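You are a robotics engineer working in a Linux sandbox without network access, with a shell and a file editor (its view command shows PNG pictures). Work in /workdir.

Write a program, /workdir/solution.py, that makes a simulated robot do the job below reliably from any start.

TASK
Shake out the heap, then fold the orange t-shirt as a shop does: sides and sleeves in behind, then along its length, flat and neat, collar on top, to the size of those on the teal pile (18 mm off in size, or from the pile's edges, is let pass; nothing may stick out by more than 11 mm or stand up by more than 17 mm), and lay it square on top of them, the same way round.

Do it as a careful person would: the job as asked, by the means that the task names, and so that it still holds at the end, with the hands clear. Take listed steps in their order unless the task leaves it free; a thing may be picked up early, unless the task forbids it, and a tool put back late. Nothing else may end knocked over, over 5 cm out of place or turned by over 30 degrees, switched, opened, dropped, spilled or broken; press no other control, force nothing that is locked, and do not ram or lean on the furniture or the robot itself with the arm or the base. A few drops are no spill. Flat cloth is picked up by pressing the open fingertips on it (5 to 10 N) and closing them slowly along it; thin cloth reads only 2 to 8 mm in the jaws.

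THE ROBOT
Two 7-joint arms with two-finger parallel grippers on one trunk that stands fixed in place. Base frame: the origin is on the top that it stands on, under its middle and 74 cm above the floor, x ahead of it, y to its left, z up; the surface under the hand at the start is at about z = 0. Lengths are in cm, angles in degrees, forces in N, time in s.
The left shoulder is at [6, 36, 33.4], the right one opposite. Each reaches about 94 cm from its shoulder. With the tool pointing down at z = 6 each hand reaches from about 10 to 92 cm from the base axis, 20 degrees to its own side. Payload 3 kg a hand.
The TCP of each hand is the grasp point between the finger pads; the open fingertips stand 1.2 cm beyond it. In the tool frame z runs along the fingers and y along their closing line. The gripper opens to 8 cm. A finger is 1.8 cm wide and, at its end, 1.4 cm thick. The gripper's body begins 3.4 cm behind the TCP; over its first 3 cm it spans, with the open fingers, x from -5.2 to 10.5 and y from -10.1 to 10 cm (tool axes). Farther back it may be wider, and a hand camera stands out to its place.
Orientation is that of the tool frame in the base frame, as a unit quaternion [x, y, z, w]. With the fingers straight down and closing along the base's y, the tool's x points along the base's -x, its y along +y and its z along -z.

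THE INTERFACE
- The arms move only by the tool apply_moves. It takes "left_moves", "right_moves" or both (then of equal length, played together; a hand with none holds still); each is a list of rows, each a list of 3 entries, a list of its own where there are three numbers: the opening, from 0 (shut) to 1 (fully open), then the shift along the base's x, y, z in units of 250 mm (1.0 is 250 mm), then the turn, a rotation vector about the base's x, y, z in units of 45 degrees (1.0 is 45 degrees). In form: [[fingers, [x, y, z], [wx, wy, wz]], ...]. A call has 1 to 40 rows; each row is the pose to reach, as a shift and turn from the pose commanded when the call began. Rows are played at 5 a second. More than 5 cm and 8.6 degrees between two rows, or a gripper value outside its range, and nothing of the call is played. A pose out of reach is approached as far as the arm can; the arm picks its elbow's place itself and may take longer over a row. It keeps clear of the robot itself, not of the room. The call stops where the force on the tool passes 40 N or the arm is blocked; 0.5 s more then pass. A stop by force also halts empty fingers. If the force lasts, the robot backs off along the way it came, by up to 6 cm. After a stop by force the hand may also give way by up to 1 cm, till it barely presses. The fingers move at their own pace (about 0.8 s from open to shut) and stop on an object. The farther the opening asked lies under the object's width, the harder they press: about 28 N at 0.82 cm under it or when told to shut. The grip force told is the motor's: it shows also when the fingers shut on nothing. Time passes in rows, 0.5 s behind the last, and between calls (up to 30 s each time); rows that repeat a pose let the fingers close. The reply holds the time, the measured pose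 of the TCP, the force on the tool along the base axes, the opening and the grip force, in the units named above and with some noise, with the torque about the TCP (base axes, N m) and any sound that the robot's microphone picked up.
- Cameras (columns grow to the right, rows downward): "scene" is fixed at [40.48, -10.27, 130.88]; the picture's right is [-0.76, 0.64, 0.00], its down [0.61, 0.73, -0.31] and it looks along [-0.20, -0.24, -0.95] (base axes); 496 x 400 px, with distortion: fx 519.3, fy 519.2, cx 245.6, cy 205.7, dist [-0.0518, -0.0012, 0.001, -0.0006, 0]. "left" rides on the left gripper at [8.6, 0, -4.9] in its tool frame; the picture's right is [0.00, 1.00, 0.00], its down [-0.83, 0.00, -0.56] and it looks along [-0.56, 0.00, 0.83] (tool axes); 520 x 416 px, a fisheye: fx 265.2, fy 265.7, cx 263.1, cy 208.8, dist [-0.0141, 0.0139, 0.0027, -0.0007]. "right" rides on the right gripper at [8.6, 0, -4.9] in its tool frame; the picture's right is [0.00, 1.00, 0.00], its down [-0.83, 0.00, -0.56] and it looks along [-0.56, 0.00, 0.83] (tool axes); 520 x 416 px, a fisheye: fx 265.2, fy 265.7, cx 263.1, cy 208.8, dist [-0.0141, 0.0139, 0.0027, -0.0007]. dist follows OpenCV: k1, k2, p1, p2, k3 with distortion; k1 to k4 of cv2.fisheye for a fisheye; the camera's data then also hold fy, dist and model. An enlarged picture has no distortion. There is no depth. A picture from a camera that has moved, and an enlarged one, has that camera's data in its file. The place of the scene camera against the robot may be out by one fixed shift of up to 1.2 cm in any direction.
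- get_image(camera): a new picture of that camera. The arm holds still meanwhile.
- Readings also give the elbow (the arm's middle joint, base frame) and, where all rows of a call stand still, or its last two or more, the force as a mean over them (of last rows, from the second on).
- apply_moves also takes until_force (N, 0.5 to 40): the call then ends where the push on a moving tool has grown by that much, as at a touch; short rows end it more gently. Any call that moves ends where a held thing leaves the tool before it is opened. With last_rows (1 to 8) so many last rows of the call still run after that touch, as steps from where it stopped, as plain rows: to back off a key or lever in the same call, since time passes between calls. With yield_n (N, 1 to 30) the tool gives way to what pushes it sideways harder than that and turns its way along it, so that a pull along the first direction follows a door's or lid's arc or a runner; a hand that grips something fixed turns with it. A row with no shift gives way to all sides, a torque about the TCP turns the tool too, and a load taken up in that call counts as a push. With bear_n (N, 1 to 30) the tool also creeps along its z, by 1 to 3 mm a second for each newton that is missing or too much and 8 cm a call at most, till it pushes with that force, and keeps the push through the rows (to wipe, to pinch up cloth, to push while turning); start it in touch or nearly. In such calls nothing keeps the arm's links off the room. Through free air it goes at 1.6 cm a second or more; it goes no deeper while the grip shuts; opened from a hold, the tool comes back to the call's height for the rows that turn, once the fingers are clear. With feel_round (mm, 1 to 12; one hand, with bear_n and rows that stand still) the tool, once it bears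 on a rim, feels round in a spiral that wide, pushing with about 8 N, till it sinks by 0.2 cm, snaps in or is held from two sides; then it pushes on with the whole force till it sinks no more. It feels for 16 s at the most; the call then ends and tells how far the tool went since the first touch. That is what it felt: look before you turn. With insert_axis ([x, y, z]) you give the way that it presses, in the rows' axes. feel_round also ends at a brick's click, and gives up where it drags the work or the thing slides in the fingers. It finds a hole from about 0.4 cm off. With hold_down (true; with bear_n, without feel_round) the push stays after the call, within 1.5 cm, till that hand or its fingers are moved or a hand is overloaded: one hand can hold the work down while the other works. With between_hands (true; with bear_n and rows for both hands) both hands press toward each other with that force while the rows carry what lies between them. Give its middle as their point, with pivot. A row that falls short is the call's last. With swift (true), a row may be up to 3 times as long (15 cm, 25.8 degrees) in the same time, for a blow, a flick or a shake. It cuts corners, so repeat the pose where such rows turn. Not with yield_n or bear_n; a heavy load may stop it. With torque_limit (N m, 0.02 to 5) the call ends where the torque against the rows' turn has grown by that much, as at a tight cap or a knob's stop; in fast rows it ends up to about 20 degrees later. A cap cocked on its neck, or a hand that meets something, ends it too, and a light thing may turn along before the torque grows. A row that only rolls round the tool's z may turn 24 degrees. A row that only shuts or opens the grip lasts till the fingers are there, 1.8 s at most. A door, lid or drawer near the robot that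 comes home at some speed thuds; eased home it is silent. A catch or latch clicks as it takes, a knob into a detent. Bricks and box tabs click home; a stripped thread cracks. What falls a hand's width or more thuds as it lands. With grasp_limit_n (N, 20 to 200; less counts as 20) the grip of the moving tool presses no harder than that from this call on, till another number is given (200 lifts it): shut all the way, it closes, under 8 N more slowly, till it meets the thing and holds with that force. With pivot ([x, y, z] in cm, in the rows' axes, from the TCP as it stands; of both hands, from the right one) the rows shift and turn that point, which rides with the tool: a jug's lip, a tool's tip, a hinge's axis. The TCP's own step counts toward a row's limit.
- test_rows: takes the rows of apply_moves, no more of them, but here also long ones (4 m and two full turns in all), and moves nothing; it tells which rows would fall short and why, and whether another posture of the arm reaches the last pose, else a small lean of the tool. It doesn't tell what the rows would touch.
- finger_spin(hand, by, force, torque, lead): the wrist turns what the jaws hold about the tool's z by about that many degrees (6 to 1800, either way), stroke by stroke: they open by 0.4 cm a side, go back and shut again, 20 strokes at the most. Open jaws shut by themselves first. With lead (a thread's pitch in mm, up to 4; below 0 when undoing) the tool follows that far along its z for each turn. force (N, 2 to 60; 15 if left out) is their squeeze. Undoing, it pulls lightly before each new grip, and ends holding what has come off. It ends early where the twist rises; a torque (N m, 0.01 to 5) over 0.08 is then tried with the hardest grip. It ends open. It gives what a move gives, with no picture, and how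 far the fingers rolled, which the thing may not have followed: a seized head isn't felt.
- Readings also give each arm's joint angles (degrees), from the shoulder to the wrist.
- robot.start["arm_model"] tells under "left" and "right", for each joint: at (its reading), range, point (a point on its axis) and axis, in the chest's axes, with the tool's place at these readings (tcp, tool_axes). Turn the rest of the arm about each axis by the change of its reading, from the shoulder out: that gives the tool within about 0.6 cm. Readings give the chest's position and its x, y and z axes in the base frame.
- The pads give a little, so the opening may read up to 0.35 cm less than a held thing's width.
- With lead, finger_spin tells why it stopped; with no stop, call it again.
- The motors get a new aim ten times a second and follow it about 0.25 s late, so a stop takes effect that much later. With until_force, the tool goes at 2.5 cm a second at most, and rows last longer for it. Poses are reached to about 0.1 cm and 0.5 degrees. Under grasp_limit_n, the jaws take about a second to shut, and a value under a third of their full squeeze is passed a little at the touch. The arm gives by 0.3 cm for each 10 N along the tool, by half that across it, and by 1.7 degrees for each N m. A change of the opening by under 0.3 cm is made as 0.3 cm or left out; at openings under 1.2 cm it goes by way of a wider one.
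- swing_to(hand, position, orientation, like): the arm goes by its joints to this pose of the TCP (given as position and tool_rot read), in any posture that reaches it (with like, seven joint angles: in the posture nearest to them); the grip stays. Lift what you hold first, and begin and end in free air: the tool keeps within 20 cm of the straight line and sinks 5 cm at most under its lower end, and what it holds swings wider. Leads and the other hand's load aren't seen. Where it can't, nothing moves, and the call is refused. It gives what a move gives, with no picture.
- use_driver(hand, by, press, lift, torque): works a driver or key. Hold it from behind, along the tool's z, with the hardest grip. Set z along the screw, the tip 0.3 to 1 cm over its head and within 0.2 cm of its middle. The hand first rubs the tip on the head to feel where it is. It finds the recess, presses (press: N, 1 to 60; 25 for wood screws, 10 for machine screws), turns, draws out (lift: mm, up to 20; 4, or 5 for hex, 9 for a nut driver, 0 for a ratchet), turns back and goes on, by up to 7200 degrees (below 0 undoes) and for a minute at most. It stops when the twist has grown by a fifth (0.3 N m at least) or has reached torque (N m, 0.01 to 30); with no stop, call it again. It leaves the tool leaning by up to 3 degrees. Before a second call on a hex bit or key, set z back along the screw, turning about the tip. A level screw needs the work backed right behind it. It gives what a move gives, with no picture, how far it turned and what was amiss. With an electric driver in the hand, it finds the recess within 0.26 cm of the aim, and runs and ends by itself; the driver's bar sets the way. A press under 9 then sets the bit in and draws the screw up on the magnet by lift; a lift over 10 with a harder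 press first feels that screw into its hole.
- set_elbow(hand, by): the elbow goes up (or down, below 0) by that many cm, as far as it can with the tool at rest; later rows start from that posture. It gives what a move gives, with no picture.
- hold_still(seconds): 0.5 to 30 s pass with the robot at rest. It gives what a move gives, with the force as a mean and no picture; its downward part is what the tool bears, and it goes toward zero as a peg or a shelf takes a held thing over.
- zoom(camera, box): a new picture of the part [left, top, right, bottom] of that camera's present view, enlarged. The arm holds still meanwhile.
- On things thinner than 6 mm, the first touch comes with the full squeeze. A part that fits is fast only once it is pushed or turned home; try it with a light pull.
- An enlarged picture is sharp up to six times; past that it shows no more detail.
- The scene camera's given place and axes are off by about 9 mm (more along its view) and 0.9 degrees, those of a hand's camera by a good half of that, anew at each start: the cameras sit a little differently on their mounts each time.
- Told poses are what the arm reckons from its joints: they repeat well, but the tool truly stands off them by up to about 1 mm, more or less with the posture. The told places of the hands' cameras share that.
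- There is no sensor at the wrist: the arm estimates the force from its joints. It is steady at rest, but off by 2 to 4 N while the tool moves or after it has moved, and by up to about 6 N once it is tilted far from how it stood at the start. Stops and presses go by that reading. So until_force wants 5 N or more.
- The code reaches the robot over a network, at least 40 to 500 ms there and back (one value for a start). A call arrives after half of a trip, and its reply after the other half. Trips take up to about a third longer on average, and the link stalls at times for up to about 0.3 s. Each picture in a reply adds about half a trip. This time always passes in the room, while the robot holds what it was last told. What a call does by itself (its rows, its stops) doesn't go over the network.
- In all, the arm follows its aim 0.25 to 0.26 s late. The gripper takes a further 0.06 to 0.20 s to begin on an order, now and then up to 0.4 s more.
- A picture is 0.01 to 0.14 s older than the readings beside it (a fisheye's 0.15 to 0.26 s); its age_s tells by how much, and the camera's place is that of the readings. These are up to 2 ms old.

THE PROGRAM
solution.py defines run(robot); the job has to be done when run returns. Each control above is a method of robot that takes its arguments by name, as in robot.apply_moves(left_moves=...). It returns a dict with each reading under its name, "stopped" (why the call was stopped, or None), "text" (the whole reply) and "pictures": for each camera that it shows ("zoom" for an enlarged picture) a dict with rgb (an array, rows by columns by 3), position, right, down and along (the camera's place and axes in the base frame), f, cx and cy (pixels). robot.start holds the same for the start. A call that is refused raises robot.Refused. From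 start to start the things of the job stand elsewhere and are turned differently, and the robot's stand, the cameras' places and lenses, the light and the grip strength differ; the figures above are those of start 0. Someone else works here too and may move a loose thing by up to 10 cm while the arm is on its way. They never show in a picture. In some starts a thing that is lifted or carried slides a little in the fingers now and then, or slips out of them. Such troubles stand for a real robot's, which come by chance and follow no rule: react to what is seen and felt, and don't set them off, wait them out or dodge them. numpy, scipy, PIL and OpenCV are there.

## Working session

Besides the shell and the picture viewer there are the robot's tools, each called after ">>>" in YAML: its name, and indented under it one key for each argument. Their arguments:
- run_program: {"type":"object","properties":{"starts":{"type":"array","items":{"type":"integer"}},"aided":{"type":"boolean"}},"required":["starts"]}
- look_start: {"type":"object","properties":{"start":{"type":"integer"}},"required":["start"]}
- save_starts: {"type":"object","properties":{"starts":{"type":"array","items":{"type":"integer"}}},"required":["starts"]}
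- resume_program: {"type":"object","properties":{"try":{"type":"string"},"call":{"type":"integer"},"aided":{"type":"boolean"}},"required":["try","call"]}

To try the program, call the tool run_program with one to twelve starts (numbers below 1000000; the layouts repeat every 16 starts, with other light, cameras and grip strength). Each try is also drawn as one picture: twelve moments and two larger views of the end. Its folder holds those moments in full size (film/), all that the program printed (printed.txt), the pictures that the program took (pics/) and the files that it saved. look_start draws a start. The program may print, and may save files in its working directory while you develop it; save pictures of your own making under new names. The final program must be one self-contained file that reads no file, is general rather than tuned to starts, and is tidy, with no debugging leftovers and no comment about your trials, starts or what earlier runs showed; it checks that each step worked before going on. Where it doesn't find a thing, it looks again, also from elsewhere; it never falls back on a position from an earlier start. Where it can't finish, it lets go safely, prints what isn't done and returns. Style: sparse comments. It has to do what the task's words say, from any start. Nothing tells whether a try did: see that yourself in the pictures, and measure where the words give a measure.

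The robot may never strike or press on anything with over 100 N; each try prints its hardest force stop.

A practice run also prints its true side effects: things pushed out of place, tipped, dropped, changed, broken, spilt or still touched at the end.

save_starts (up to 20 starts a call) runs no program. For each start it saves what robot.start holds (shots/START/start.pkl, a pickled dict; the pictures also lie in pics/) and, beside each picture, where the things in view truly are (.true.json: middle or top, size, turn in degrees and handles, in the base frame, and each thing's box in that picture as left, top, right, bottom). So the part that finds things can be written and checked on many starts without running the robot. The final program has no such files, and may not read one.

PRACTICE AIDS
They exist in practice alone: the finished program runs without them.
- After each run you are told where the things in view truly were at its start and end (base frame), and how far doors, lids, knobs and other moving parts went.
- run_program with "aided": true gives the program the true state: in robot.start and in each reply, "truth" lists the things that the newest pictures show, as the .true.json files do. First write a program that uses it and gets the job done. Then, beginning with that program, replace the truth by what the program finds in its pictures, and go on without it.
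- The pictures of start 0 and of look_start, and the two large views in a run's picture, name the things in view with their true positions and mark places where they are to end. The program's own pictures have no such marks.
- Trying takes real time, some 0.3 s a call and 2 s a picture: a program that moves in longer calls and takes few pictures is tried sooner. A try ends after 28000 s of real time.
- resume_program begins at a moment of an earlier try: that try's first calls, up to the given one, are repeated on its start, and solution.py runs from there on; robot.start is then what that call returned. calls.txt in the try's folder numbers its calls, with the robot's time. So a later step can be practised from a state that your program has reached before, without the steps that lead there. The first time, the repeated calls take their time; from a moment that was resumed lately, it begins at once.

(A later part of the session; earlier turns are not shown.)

View /workdir/pics/all_right.png

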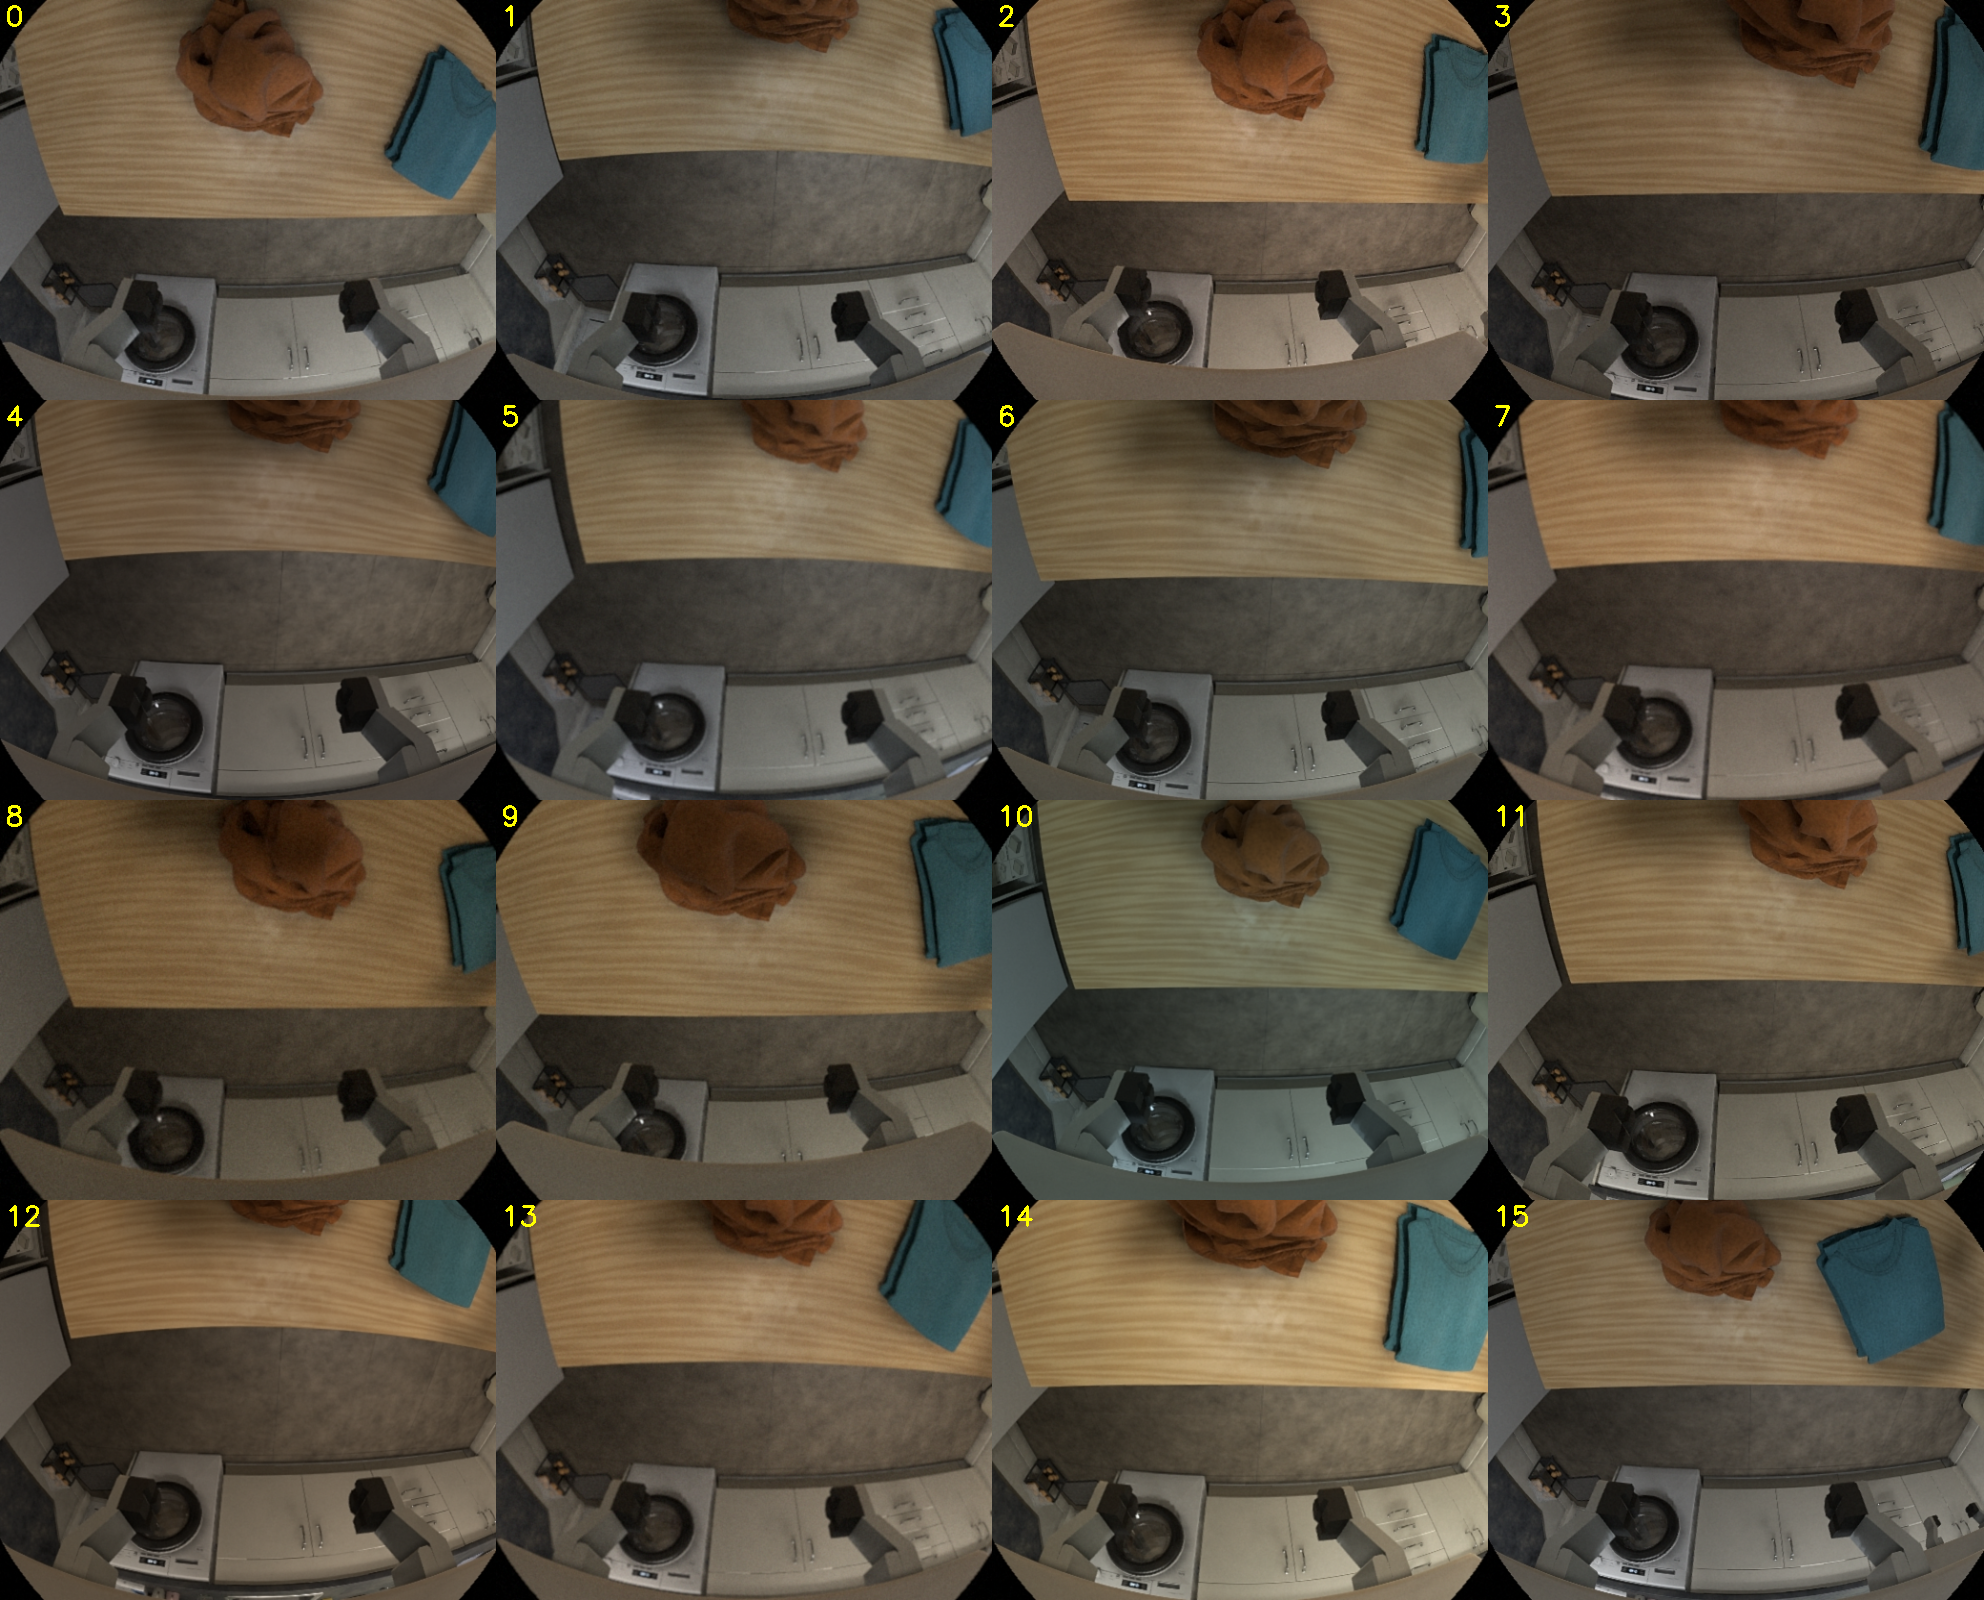

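```bash
mkdir -p /workdir/dev; cd /workdir; cat > dev/base.py <<'E'
import numpy as np
import cv2
from scipy import ndimage, optimize
from scipy.spatial.transform import Rotation as Rot, Slerp

HANDS = ("left", "right")
DOWN = Rot.from_quat([0, 1, 0, 0])


def tool(yaw=0.0, pitch=0.0):
    return Rot.from_euler("z", yaw, degrees=True) * Rot.from_euler("y", pitch, degrees=True) * DOWN


class Arms:
    def __init__(self, robot):
        self.robot = robot
        self.last = robot.start
        self.pos = {h: np.array(robot.start[h + "_position"], float) for h in HANDS}
        self.rot = {h: Rot.from_quat(robot.start[h + "_tool_rot"]) for h in HANDS}
        self.grip = {h: (1.0 if robot.start[h + "_opening"] > 1.5 else 0.0) for h in HANDS}

    def sync(self):
        for h in HANDS:
            self.pos[h] = np.array(self.last[h + "_position"], float)
            self.rot[h] = Rot.from_quat(self.last[h + "_tool_rot"])

    def play(self, paths, **kw):
        n = max(len(p) for p in paths.values())
        paths = {h: list(p) + [p[-1]] * (n - len(p)) for h, p in paths.items()}
        for i in range(0, n, 40):
            args = {}
            for h, path in paths.items():
                args[h + "_moves"] = [[float(g), ((p - self.pos[h]) / 25).tolist(),
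                                       ((r * self.rot[h].inv()).as_rotvec(degrees=True) / 45).tolist()]
                                      for p, r, g in path[i:i + 40]]
            self.last = self.robot.apply_moves(**args, **kw)
            for h, path in paths.items():
                p, r, g = path[i:i + 40][-1]
                self.pos[h], self.rot[h], self.grip[h] = np.array(p, float), r, g
            if self.last["stopped"]:
                self.sync()
                break
        return self.last

    def line(self, h, pos=None, rot=None, grip=None, step=4.5, turn=8.0, start=None):
        p0, r0, g0 = start or (self.pos[h], self.rot[h], self.grip[h])
        p1 = p0 if pos is None else np.array(pos, float)
        r1 = r0 if rot is None else rot
        g = g0 if grip is None else grip
        v = (r1 * r0.inv()).as_rotvec(degrees=True)
        n = int(max(1, np.ceil(np.linalg.norm(p1 - p0) / step), np.ceil(np.linalg.norm(v) / turn)))
        return [(p0 + (p1 - p0) * t, Rot.from_rotvec(v * t, degrees=True) * r0, g) for t in np.arange(1, n + 1) / n]


def project(pic, pts):
    d = np.asarray(pts, float) - pic["position"]
    x, y, z = d @ pic["right"], d @ pic["down"], d @ pic["along"]
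    k = pic.get("dist")
    fy = pic.get("fy", pic["f"])
    if pic.get("model") == "fisheye":
        r = np.hypot(x, y) + 1e-9
        t = np.arctan2(r, z)
        s = t * (1 + k[0] * t**2 + k[1] * t**4 + k[2] * t**6 + k[3] * t**8) / r
        u, v = x * s, y * s
        bad = t > 1.2
    else:
        bad = z < 1e-3
        z = np.where(bad, 1, z)
        u, v = x / z, y / z
        if k is not None and np.any(k):
            r2 = u * u + v * v
            bad |= r2 > 1
            s = 1 + k[0] * r2 + k[1] * r2**2 + k[4] * r2**3
            u, v = u * s + 2 * k[2] * u * v + k[3] * (r2 + 2 * u * u), v * s + k[2] * (r2 + 2 * v * v) + 2 * k[3] * u * v
    return np.where(bad[..., None], -1e4, np.stack([pic["f"] * u + pic["cx"], fy * v + pic["cy"]], -1))


def ortho(pic, box, res, z=0.0):
    xs = np.arange(box[0], box[1], res)
    ys = np.arange(box[2], box[3], res)
    X, Y = np.meshgrid(xs, ys, indexing="ij")
    uv = project(pic, np.stack([X, Y, np.full_like(X, z)], -1)).astype(np.float32)
    return cv2.remap(pic["rgb"], uv[..., 0], uv[..., 1], cv2.INTER_LINEAR)
E
cat dev/base.py > solution.py; cat >> solution.py <<'E'

import pickle, time
def run(robot):
    A = Arms(robot)
    pics = []
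    def shot(c):
        r = robot.get_image(camera=c)
        pics.append(r["pictures"][c])
        print(c, r["text"])
    t=time.time()
    r = A.play({"left": A.line("left", [42, 10, 55], tool(0, 25)), "right": A.line("right", [42, -55, 55], tool(0, 25))})
    print(r["text"], r.keys(), r["pictures"].keys(), time.time()-t)
    shot("left"); shot("right"); shot("scene")
    r = A.play({"left": A.line("left", [42, 55, 55], tool(0, 25)), "right": A.line("right", [42, -10, 40], tool(0, 25))})
    print(r["text"], time.time()-t)
    shot("left"); shot("right"); shot("scene")
    r=robot.zoom(camera="right", box=[150,100,370,300])
    print(r["text"], {k:v for k,v in r["pictures"]["zoom"].items() if k!="rgb"}, r["pictures"]["zoom"]["rgb"].shape)
    r = A.play({"left": A.line("left", [42, 55, 45], tool(0, 55)), "right": A.line("right", [42, -10, 45], tool(0, 55))})
    print(r["text"], time.time()-t)
    shot("left"); shot("right")
    pickle.dump(pics, open("survey.pkl", "wb"))
E
```

```text
(no output)
```

>>> run_program:
  starts: [0]

```text
start 0: the program ran to its end; ended at 11 s after 12 calls; force stops 0; side effects: none; picture: runs/003_start0/film.png
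truly, at the start (base frame, cm): orange t-shirt middle [26.2, -45.4, 3.6], its own corners (two of the hem, then the upper outer ends) [[26.6, -38.1, 0.3], [28.3, -46.6, 2.0], [16.1, -47.0, 0.1], [33.9, -40.0, 0.1]], the middle of its top edge [21.4, -54.7, 0.3], 17% lying open; folded teal t-shirt middle [32.2, -9.6, 3.1], turned 72.0 degrees; folded teal t-shirt middle [31.2, -9.7, 1.0], turned 69.0 degrees
truly, at the end (base frame, cm): orange t-shirt middle [26.2, -45.4, 3.6], its own corners (two of the hem, then the upper outer ends) [[26.6, -38.1, 0.3], [28.3, -46.6, 2.0], [16.1, -47.0, 0.1], [33.9, -40.0, 0.1]], the middle of its top edge [21.4, -54.7, 0.3], 17% lying open; folded teal t-shirt middle [32.2, -9.6, 3.1], turned 72.0 degrees
tion', 'left_tool_rot', 'left_force', 'left_moment', 'left_opening', 'left_grip_force', 'left_joint angles', 'left_elbow', 'right_position', 'right_tool_rot', 'right_force', 'right_moment', 'right_opening', 'right_grip_force', 'right_joint angles', 'right_elbow', "left joints allow a turn about the tool's z of", "right joints allow a turn about the tool's z of", 'chest position', 'chest axes', 'pictures']) dict_keys([]) 2.571298360824585
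left taken
right taken
scene taken
time_s: 6.9
left_position: [42.05, 54.95, 55.0]
left_tool_rot: [-0.001, 0.976, 0.0, -0.217]
left_force: [-1.6, -0.6, -0.1]
left_moment: [0.1, -0.18, -0.13]
left_opening: 8.0
left_grip_force: 0.0
left_joint angles: [5.4, -10.5, -24.1, 94.8, -13.1, 118.4, -21.2]
left_elbow: [8.0, 39.18, 65.79]
right_position: [42.05, -10.01, 40.04]
right_tool_rot: [0.0, 0.976, -0.001, -0.217]
right_force: [-0.2, 0.3, -0.8]
right_moment: [-0.04, 0.04, 0.15]
right_opening: 8.0
right_grip_force: 0.1
right_joint angles: [29.3, -6.6, 0.7, 114.1, 12.2, 94.6, 28.5]
right_elbow: [9.9, -33.69, 65.71]
left joints allow a turn about the tool's z of: [190.0, -140.0]
right joints allow a turn about the tool's z of: [90.0, -240.0]
chest position: [0.01, 0.0, 33.41]
chest axes: [[1.0, 0.0, 0.0], [0.0, 1.0, 0.0], [0.0, 0.0, 1.0]] 11.039083003997803
left taken
right taken
scene taken
2.08 times; it has an f, cx and cy of its own {'position': array([36.22, -9.98, 48.17]), 'right': array([-2.0e-04,  1.0e+00, -1.4e-03]), 'down': array([9.874e-01, 5.000e-04, 1.578e-01]), 'along': array([ 0.1578, -0.0014, -0.9874]), 'f': 551.7, 'cx': 268.1, 'cy': 282.8, 'age_s': 0.203} (520, 520, 3)
time_s: 9.8
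left_position: [42.02, 54.95, 44.99]
left_tool_rot: [0.0, 0.886, -0.001, -0.463]
left_force: [-1.6, 2.0, 0.2]
left_moment: [-0.19, -0.09, 0.12]
left_opening: 8.0
left_grip_force: 0.1
left_joint angles: [4.8, 6.7, -24.1, 96.8, -17.9, 128.8, -24.8]
left_elbow: [17.4, 38.39, 63.9]
right_position: [42.03, -10.09, 45.07]
right_tool_rot: [0.0, 0.887, 0.001, -0.461]
right_force: [-2.8, 1.2, -1.6]
right_moment: [-0.07, -0.05, 0.11]
right_opening: 8.0
right_grip_force: 0.1
right_joint angles: [25.6, 10.4, -2.0, 91.4, 25.1, 128.0, 29.8]
right_elbow: [18.6, -30.29, 63.0]
left joints allow a turn about the tool's z of: [180.0, -140.0]
right joints allow a turn about the tool's z of: [90.0, -240.0]
chest position: [0.01, 0.0, 33.41]
chest axes: [[1.0, 0.0002, 0.0], [-0.0002, 1.0, -0.0001], [0.0, 0.0001, 1.0]] 17.474183320999146
left taken
right taken
```

```bash
cd /workdir; ls -R runs/003_start0 | head -60; cat runs/003_start0/calls.txt; python3 - <<'E'
import pickle, numpy as np, cv2, glob
pics=pickle.load(open(glob.glob('runs/003_start0/**/survey.pkl',recursive=True)[0],'rb'))
ims=[cv2.resize(p['rgb'][:,:,::-1],(520,416)) for p in pics]
cv2.imwrite('pics/a.png',np.vstack([np.hstack(ims[:3]),np.hstack(ims[3:6]),np.hstack(ims[6:8]+[ims[0]*0])]))
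E
```

```text
runs/003_start0:
calls.txt
film
film.png
pics
printed.txt
solution.py
survey.pkl

runs/003_start0/film:
00_0s.png
01_0s.png
02_3s.png
03_3s.png
04_3s.png
05_3s.png
06_8s.png
07_8s.png
08_8s.png
09_8s.png
10_11s.png
11_11s.png

runs/003_start0/pics:
000_left.json
000_left.png
000_right.json
000_right.png
000_scene.json
000_scene.png
002_left.json
002_left.png
003_right.json
003_right.png
004_scene.json
004_scene.png
006_left.json
006_left.png
007_right.json
007_right.png
008_scene.json
008_scene.png
009_zoom.json
009_zoom.png
011_left.json
011_left.png
012_right.json
012_right.png
1 2.3 s apply_moves
2 2.5 s get_image
3 2.8 s get_image
4 3.1 s get_image
5 6.9 s apply_moves
6 7.1 s get_image
7 7.5 s get_image
8 7.8 s get_image
9 8.2 s zoom
10 9.8 s apply_moves
11 10.0 s get_image
12 10.4 s get_image
```

View /workdir/pics/a.png

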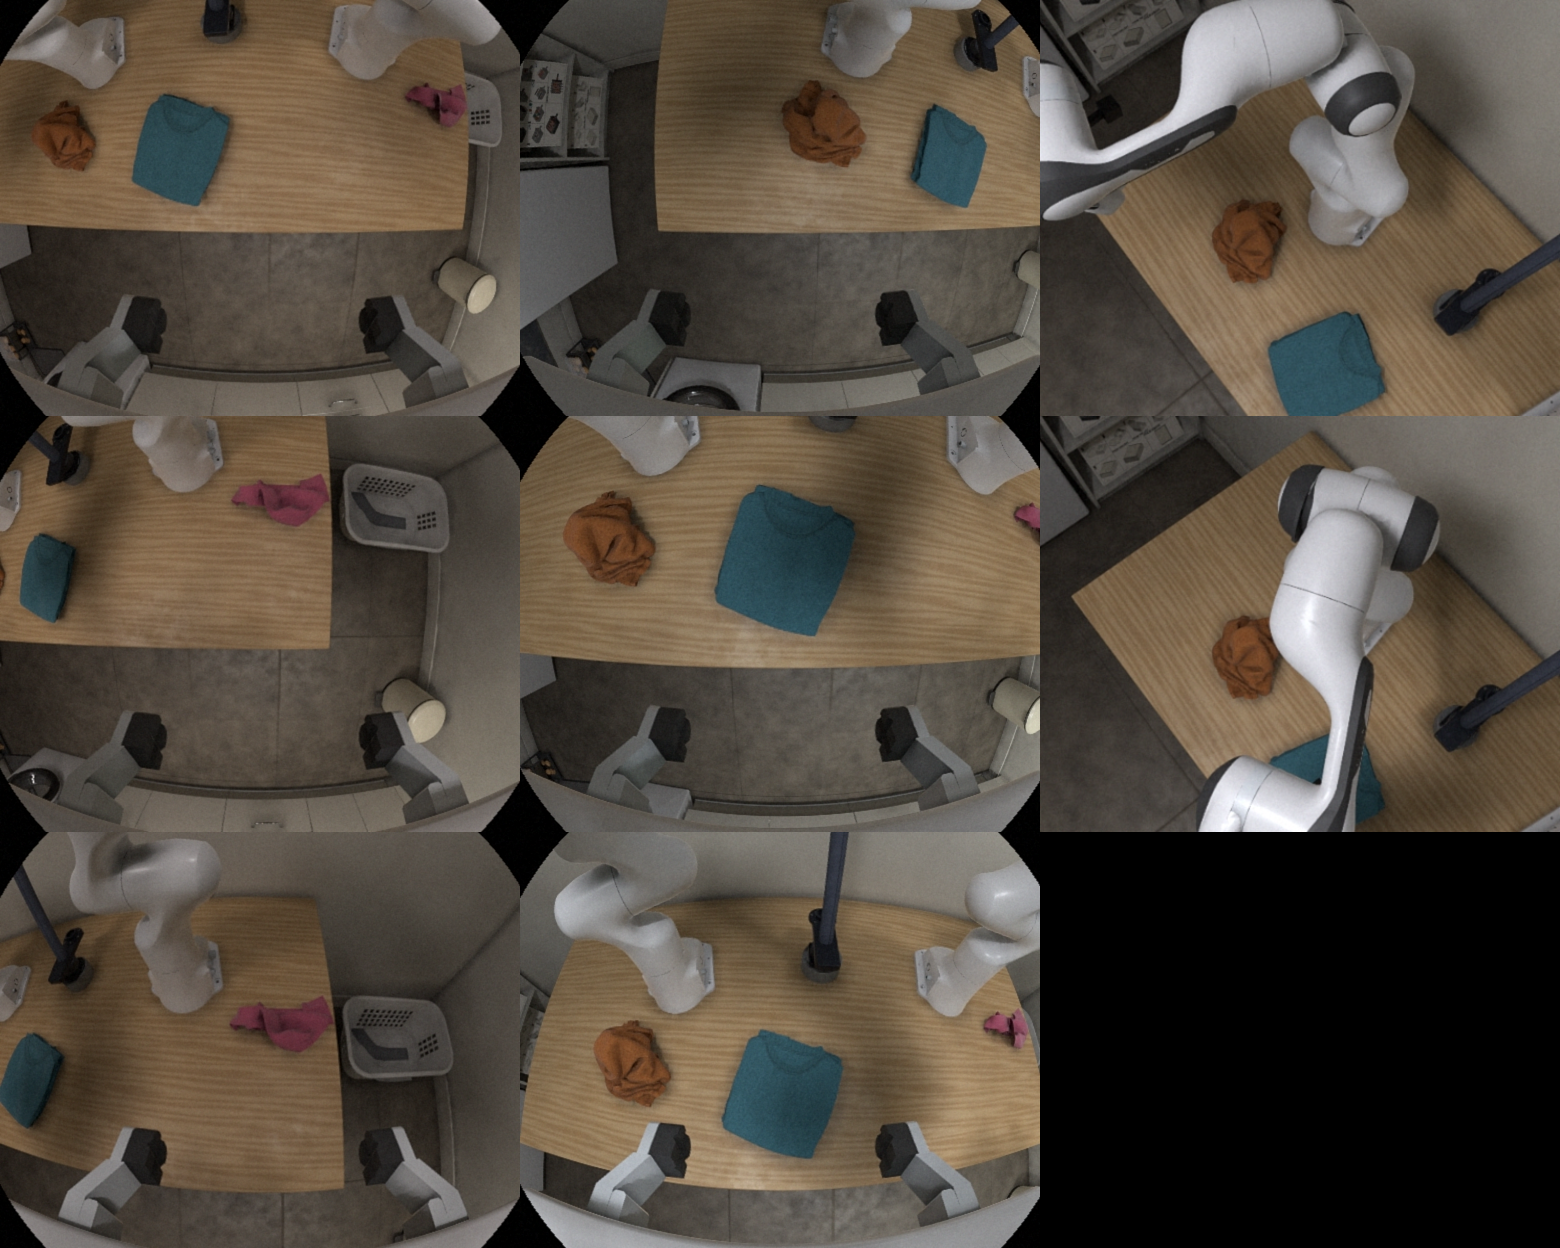

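View /workdir/runs/003_start0/film.png

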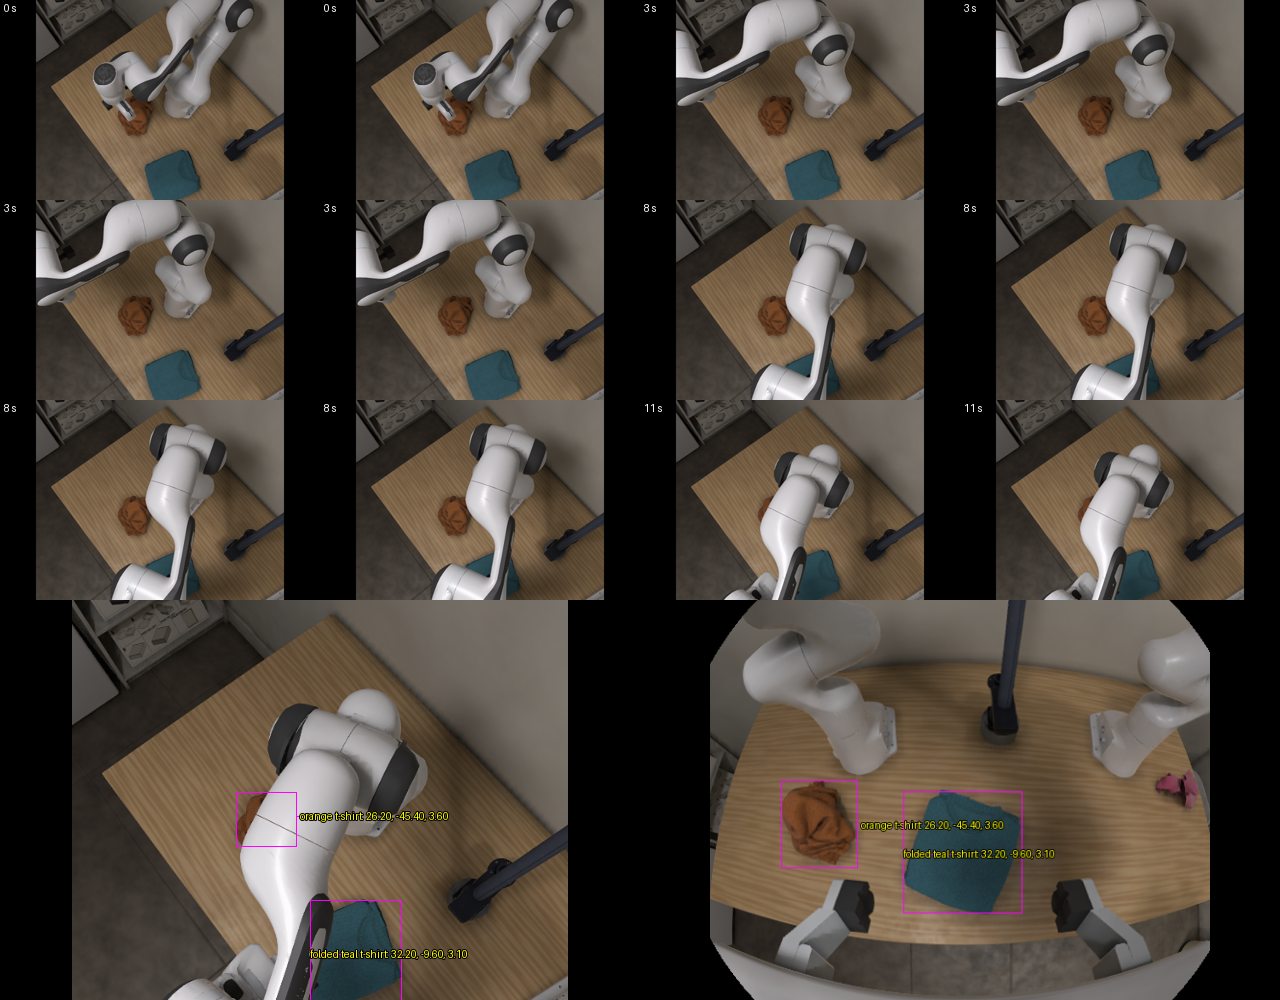

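```bash
cd /workdir; cat > dev/viz.py <<'E'
import sys; sys.path.insert(0,'/workdir/dev')
import numpy as np, cv2, json, pickle, glob, os
from base import project, ortho
def loadpic(path):
    d=json.load(open(path[:-4]+'.json'))
    for k in ('position','right','down','along','dist'):
        if k in d: d[k]=np.array(d[k],float)
    d['rgb']=cv2.imread(path)[:,:,::-1].copy()
    return d
def grid(im,box,res,step=10):
    im=np.ascontiguousarray(im[:,:,::-1])
    for x in range(int(np.ceil(box[0]/step))*step,int(box[1]),step):
        r=int(round((x-box[0])/res)); im[r,::4]=(255,255,255); cv2.putText(im,str(x),(2,r-2),0,0.4,(0,255,255),1)
    for y in range(int(np.ceil(box[2]/step))*step,int(box[3]),step):
        c=int(round((y-box[2])/res)); im[::4,c]=(255,255,255); cv2.putText(im,str(y),(c+2,12),0,0.4,(0,255,255),1)
    return im
def tile(ims,n,w=None):
    if w: ims=[cv2.resize(i,(w,int(i.shape[0]*w/i.shape[1])),interpolation=cv2.INTER_AREA) for i in ims]
    H=max(i.shape[0] for i in ims); W=max(i.shape[1] for i in ims)
    out=np.zeros((H*((len(ims)+n-1)//n),W*min(n,len(ims)),3),np.uint8)
    for k,i in enumerate(ims):
        if i.ndim==2: i=np.dstack([i]*3)
        out[k//n*H:k//n*H+i.shape[0],k%n*W:k%n*W+i.shape[1]]=i
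    return out
E
python3 - <<'E'
import sys; sys.path.insert(0,'/workdir/dev')
from viz import *
pics=pickle.load(open('runs/003_start0/survey.pkl','rb'))
box=(-35,65,-110,100);res=0.125
acc=0;wt=0
for i in [0,1,3,6,7]:
    p=pics[i]
    xs=np.arange(box[0],box[1],res);ys=np.arange(box[2],box[3],res)
    X,Y=np.meshgrid(xs,ys,indexing='ij')
    uv=project(p,np.stack([X,Y,0*X],-1))
    ok=(uv[...,0]>0)&(uv[...,0]<519)&(uv[...,1]>0)&(uv[...,1]<285)&(np.hypot(uv[...,0]-263,uv[...,1]-208)<270)
    w=ok*np.exp(-np.hypot(X-p['position'][0],Y-p['position'][1])/2.)+1e-60
    acc=acc+ortho(p,box,res)*w[...,None];wt=wt+w
cv2.imwrite('pics/a.png',grid((acc/wt[...,None]).astype(np.uint8),box,res))
E
```

```text
(no output)
```

View /workdir/pics/a.png

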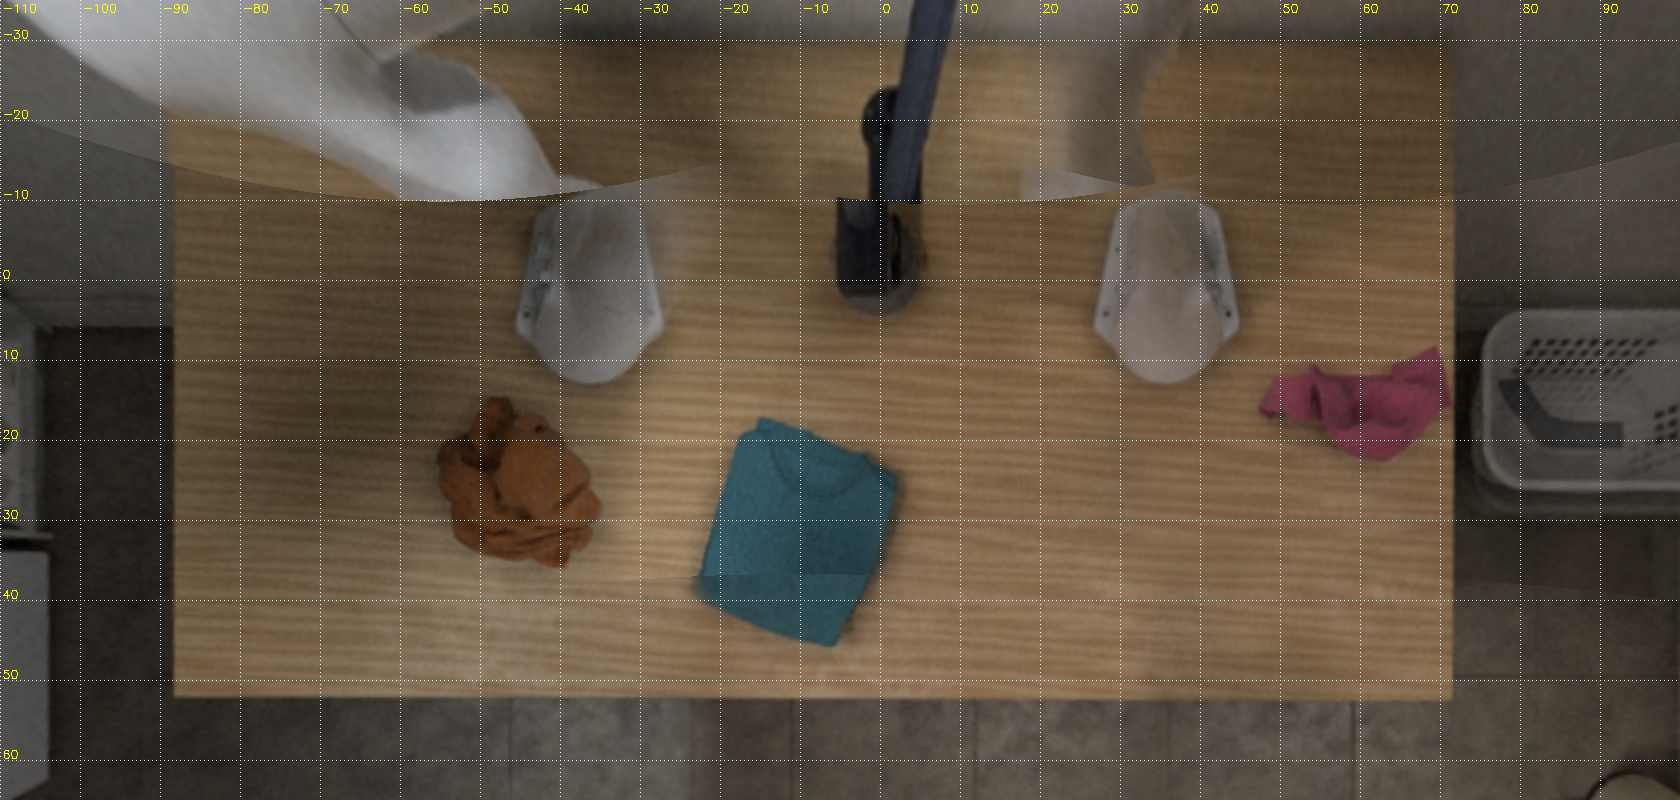

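```bash
cd /workdir; cat dev/base.py > solution.py; cat >> solution.py <<'E'

import pickle, time
def run(robot):
    A = Arms(robot)
    t=time.time()
    def say(r,tag=""):
        print(tag, round(time.time()-t,1), {k:r[k] for k in r if k.endswith(("position","force","opening")) and k[0]!="c" or k in("time_s","stopped")})
    r = A.play({"left": A.line("left", [38, 0, 28], tool(0, 25)), "right": A.line("right", [33, -45, 30], tool(0, 25))}); say(r)
    robot.zoom(camera="left", box=[80,0,340,260])
    robot.zoom(camera="right", box=[160,50,360,250])
    r = A.play({"left": A.line("left", [40, 25, 40], tool(-90, -20)), "right": A.line("right", [27, -45, 20], tool(0, 0))}); say(r)
    r = A.play({"right": A.line("right", [27, -45, 6], step=2)}); say(r)
    r = A.play({"right": A.line("right", grip=0)*6}); say(r)
    r = A.play({"right": A.line("right", [33, -45, 75], step=4)}); say(r)
    r = robot.hold_still(seconds=1); say(r)
    robot.get_image(camera="left")
    robot.get_image(camera="scene")
E
```

```text
(no output)
```

>>> run_program:
  starts: [0]
  aided: true

```text
start 0: the program ran to its end; ended at 15 s after 10 calls; force stops 0; side effects: none; picture: runs/004_start0/film.png
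truly, at the start (base frame, cm): orange t-shirt middle [26.2, -45.4, 3.6], its own corners (two of the hem, then the upper outer ends) [[26.6, -38.1, 0.3], [28.3, -46.6, 2.0], [16.1, -47.0, 0.1], [33.9, -40.0, 0.1]], the middle of its top edge [21.4, -54.7, 0.3], 17% lying open; folded teal t-shirt middle [32.2, -9.6, 3.1], turned 72.0 degrees; folded teal t-shirt middle [31.2, -9.7, 1.0], turned 69.0 degrees
truly, at the end (base frame, cm): orange t-shirt middle [26.2, -45.4, 3.6], its own corners (two of the hem, then the upper outer ends) [[26.6, -38.1, 0.3], [28.3, -46.6, 2.0], [16.1, -47.0, 0.1], [33.9, -40.0, 0.1]], the middle of its top edge [21.4, -54.7, 0.3], 17% lying open; folded teal t-shirt middle [32.2, -9.6, 3.1], turned 72.0 degrees; folded teal t-shirt middle [31.2, -9.7, 1.0], turned 69.0 degrees
 1.6 {'stopped': None, 'time_s': 1.7, 'left_position': [38.0, 0.01, 28.01], 'left_force': [-0.3, 0.1, -0.1], 'left_opening': 8.0, 'left_grip_force': 0.0, 'right_position': [33.04, -44.97, 30.01], 'right_force': [-1.7, 0.5, 0.9], 'right_opening': 8.0, 'right_grip_force': 0.0}
 6.7 {'stopped': None, 'time_s': 4.4, 'left_position': [38.62, 7.68, 31.7], 'left_force': [-2.7, -1.1, -0.7], 'left_opening': 8.0, 'left_grip_force': 0.0, 'right_position': [27.74, -44.96, 21.27], 'right_force': [1.7, -0.6, 2.0], 'right_opening': 8.0, 'right_grip_force': 0.1}
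 7.7 {'stopped': None, 'time_s': 5.3, 'left_position': [38.59, 7.67, 31.67], 'left_force': [-2.6, -1.2, -0.7], 'left_opening': 8.0, 'left_grip_force': 0.1, 'right_position': [27.74, -44.98, 20.98], 'right_force': [1.8, -0.5, 0.7], 'right_opening': 8.0, 'right_grip_force': 0.2}
 10.1 {'stopped': None, 'time_s': 7.8, 'left_position': [38.59, 7.67, 31.67], 'left_force': [-2.4, -1.1, -0.6], 'left_mean force': [-2.52, -1.16, -0.71], 'left_opening': 8.0, 'left_grip_force': 0.1, 'right_position': [27.74, -44.97, 20.98], 'right_force': [1.7, -0.6, 0.7], 'right_mean force': [1.74, -0.56, 0.68], 'right_opening': 0.0, 'right_grip_force': 19.7}
 16.4 {'stopped': None, 'time_s': 12.3, 'left_position': [38.59, 7.68, 31.68], 'left_force': [-2.5, -0.4, -1.2], 'left_opening': 8.0, 'left_grip_force': 0.0, 'right_position': [33.0, -44.94, 81.18], 'right_force': [-2.8, -1.0, 1.3], 'right_opening': 0.0, 'right_grip_force': 19.6}
 18.2 {'stopped': None, 'time_s': 14.1, 'left_position': [38.59, 7.66, 31.67], 'left_force': [-2.3, -0.4, -1.3], 'left_mean force': [-2.39, -0.42, -1.2], 'left_opening': 8.0, 'left_grip_force': 0.1, 'right_position': [32.99, -44.94, 81.17], 'right_force': [-2.8, -1.1, 1.3], 'right_mean force': [-2.78, -1.05, 1.3], 'right_opening': 0.0, 'right_grip_force': 19.7}
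```

```bash
cd /workdir; cat dev/base.py > solution.py; cat >> solution.py <<'E'

import pickle, time
def run(robot):
    A = Arms(robot)
    r = A.play({"left": A.line("left", [38, 0, 28], tool(0, 25)), "right": A.line("right", [33, -45, 30], tool(0, 25))})
    r = A.play({"left": A.line("left", [40, 25, 40], tool(-90, -20)), "right": A.line("right", [27, -45, 20], tool(0, 0))}); print(r["text"])
    A.sync()
    for yaw in (0,90,-90,180):
        for p in ([27,-45,6],[22,-45,1],[18,-55,1]):
            r=robot.test_rows(right_moves=[[1,[0,0,0],[0,0,yaw/45]],[1,((np.array(p)-A.pos["right"])/25).tolist(),[0,0,yaw/45]]]); print(yaw,p,r["text"])
    r = A.play({"right": A.line("right", [27, -45, 6], step=2)}); print(r["text"])
E
python3 - <<'E'
import sys; sys.path.insert(0,'/workdir/dev')
from viz import *
cv2.imwrite('pics/a.png',tile([cv2.imread(f) for f in sorted(glob.glob('runs/004_start0/pics/*zoom.png'))],2,900))
E
```

```text
(no output)
```

>>> run_program:
  starts: [0]
  aided: true

```text
start 0: the program ran to its end; ended at 7 s after 15 calls; force stops 0; side effects: none; picture: runs/005_start0/film.png
truly, at the start (base frame, cm): orange t-shirt middle [26.2, -45.4, 3.6], its own corners (two of the hem, then the upper outer ends) [[26.6, -38.1, 0.3], [28.3, -46.6, 2.0], [16.1, -47.0, 0.1], [33.9, -40.0, 0.1]], the middle of its top edge [21.4, -54.7, 0.3], 17% lying open; folded teal t-shirt middle [32.2, -9.6, 3.1], turned 72.0 degrees; folded teal t-shirt middle [31.2, -9.7, 1.0], turned 69.0 degrees
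truly, at the end (base frame, cm): orange t-shirt middle [26.2, -45.4, 3.6], its own corners (two of the hem, then the upper outer ends) [[26.6, -38.1, 0.3], [28.3, -46.6, 2.0], [16.1, -47.0, 0.1], [33.9, -40.0, 0.1]], the middle of its top edge [21.4, -54.7, 0.3], 17% lying open; folded teal t-shirt middle [32.2, -9.6, 3.1], turned 72.0 degrees; folded teal t-shirt middle [31.2, -9.7, 1.0], turned 69.0 degrees
73.0 degrees; another posture of the arm reaches the last pose)
90 [22, -45, 1] right hand would fall short: row 1, 2 (row 1: the arm would meet the robot's body; short by 0.0 cm and 73.0 degrees; no clear posture reaches the last pose from here; it does with the tool turned by [0.0, 15.0, -1.0] degrees about the base axes)
90 [18, -55, 1] right hand would fall short: row 1, 2 (row 1: the arm would meet the robot's body; short by 0.0 cm and 73.0 degrees; another posture of the arm reaches the last pose)
-90 [27, -45, 6] right hand would fall short: row 1, 2 (row 1: the arm would meet the robot's body; short by 0.0 cm and 37.0 degrees; another posture of the arm reaches the last pose)
-90 [22, -45, 1] right hand would fall short: row 1, 2 (row 1: the arm would meet the robot's body; short by 0.0 cm and 37.0 degrees; another posture of the arm reaches the last pose)
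-90 [18, -55, 1] right hand would fall short: row 1, 2 (row 1: the arm would meet the robot's body; short by 0.0 cm and 37.0 degrees; another posture of the arm reaches the last pose)
180 [27, -45, 6] right hand would fall short: row 1, 2 (row 1: the arm would meet the robot's body; short by 0.0 cm and 163.0 degrees; another posture of the arm reaches the last pose)
180 [22, -45, 1] right hand would fall short: row 1, 2 (row 1: the arm would meet the robot's body; short by 0.0 cm and 163.0 degrees; another posture of the arm reaches the last pose)
180 [18, -55, 1] right hand would fall short: row 1, 2 (row 1: the arm would meet the robot's body; short by 0.0 cm and 163.0 degrees; another posture of the arm reaches the last pose)
time_s: 7.4
left_position: [38.61, 7.68, 31.69]
left_tool_rot: [0.24, 0.963, -0.043, -0.117]
left_force: [-2.4, -1.5, -0.1]
left_moment: [0.08, -0.3, -0.11]
left_opening: 8.0
left_grip_force: 0.1
left_joint angles: [29.2, -13.0, 7.5, 133.6, 11.9, 70.3, 3.2]
left_elbow: [6.19, 34.6, 65.99]
right_position: [27.74, -44.98, 21.03]
right_tool_rot: [0.002, 1.0, 0.001, -0.028]
right_force: [-0.1, -1.4, 1.2]
right_moment: [0.15, 0.03, 0.01]
right_opening: 8.0
right_grip_force: 0.1
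right_joint angles: [30.4, -85.0, -63.3, 173.7, -61.6, 90.7, 24.9]
right_elbow: [-17.21, -58.11, 39.9]
right hand out of reach, approached as far as the arm can: row 1 (row 1: the arm would meet the robot's body; short by 1.7 cm and 0.0 degrees)
right joints allow a turn about the tool's z of: [90.0, 0.0]
chest position: [0.01, 0.0, 33.41]
chest axes: [[1.0, 0.0, 0.0], [0.0, 1.0, 0.0], [0.0, 0.0, 1.0]]
```

View /workdir/pics/a.png

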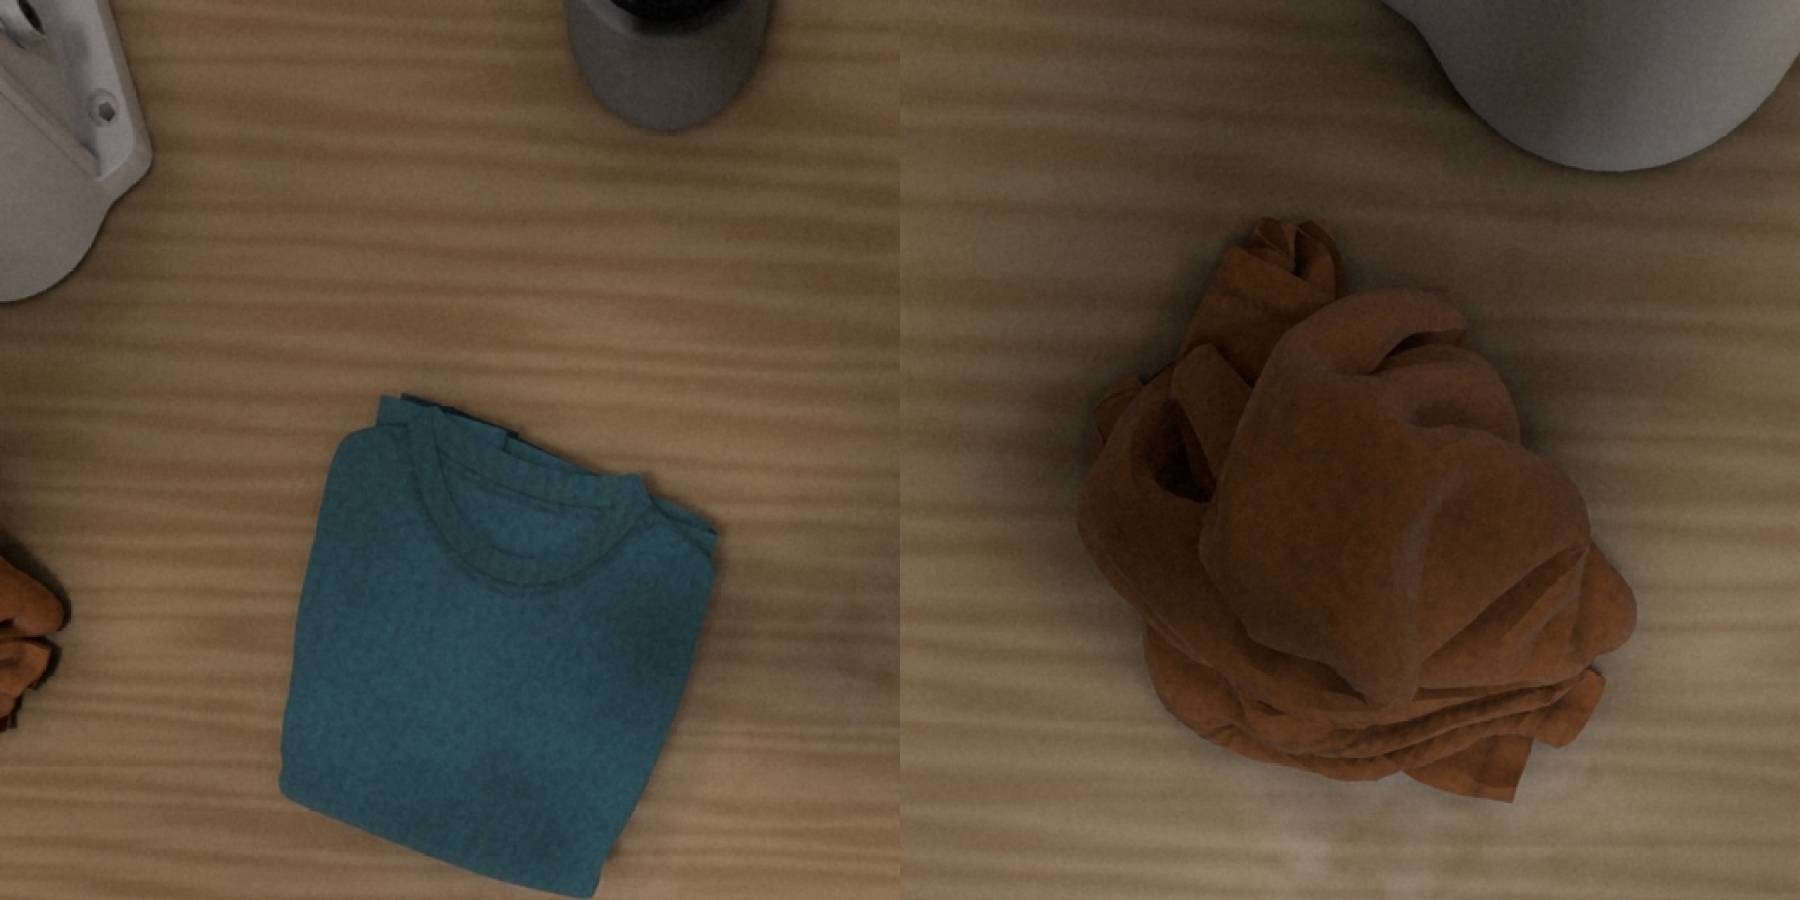

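```bash
cd /workdir; cat > dev/dbg.py <<'E'

import pickle, time
T0 = time.time()
def say(r, tag=""):
    extra = [l for l in r["text"].split("\n") if not l.startswith(("left_", "right_", "time_s", "chest", "left joints", "right joints"))]
    print(tag, "real %.0f sim %.1f" % (time.time() - T0, r["time_s"]), "L", r["left_position"], r["left_opening"], r["left_force"], "R", r["right_position"], r["right_opening"], r["right_force"], r["stopped"] or "", extra or "")
def truth(r):
    for t in r.get("truth", []) if not isinstance(r.get("truth"), dict) else r["truth"].get("things", []):
        if "orange" in t["name"]:
            print("   truth", {k: t[k] for k in t if k not in ("box", "name")})
E
cat dev/base.py dev/dbg.py > solution.py; cat >> solution.py <<'E'

def run(robot):
    A = Arms(robot)
    r = A.play({"left": A.line("left", [45, 20, 45], tool(-70, -20)), "right": A.line("right", [33, -45, 22], tool(0, 20))}); say(r)
    r = A.play({"right": A.line("right", [27, -44, 7], step=2)}); say(r)
    r = A.play({"right": A.line("right", grip=0)*6}); say(r)
    r = A.play({"right": A.line("right", [38, -45, 40], tool(0,0), step=4)}); say(r)
    r = A.play({"right": A.line("right", [38, -45, 75], step=4)}); say(r)
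    r = robot.hold_still(seconds=1); say(r)
    truth(robot.get_image(camera="left"))
    truth(robot.get_image(camera="scene"))
E
```

```text
(no output)
```

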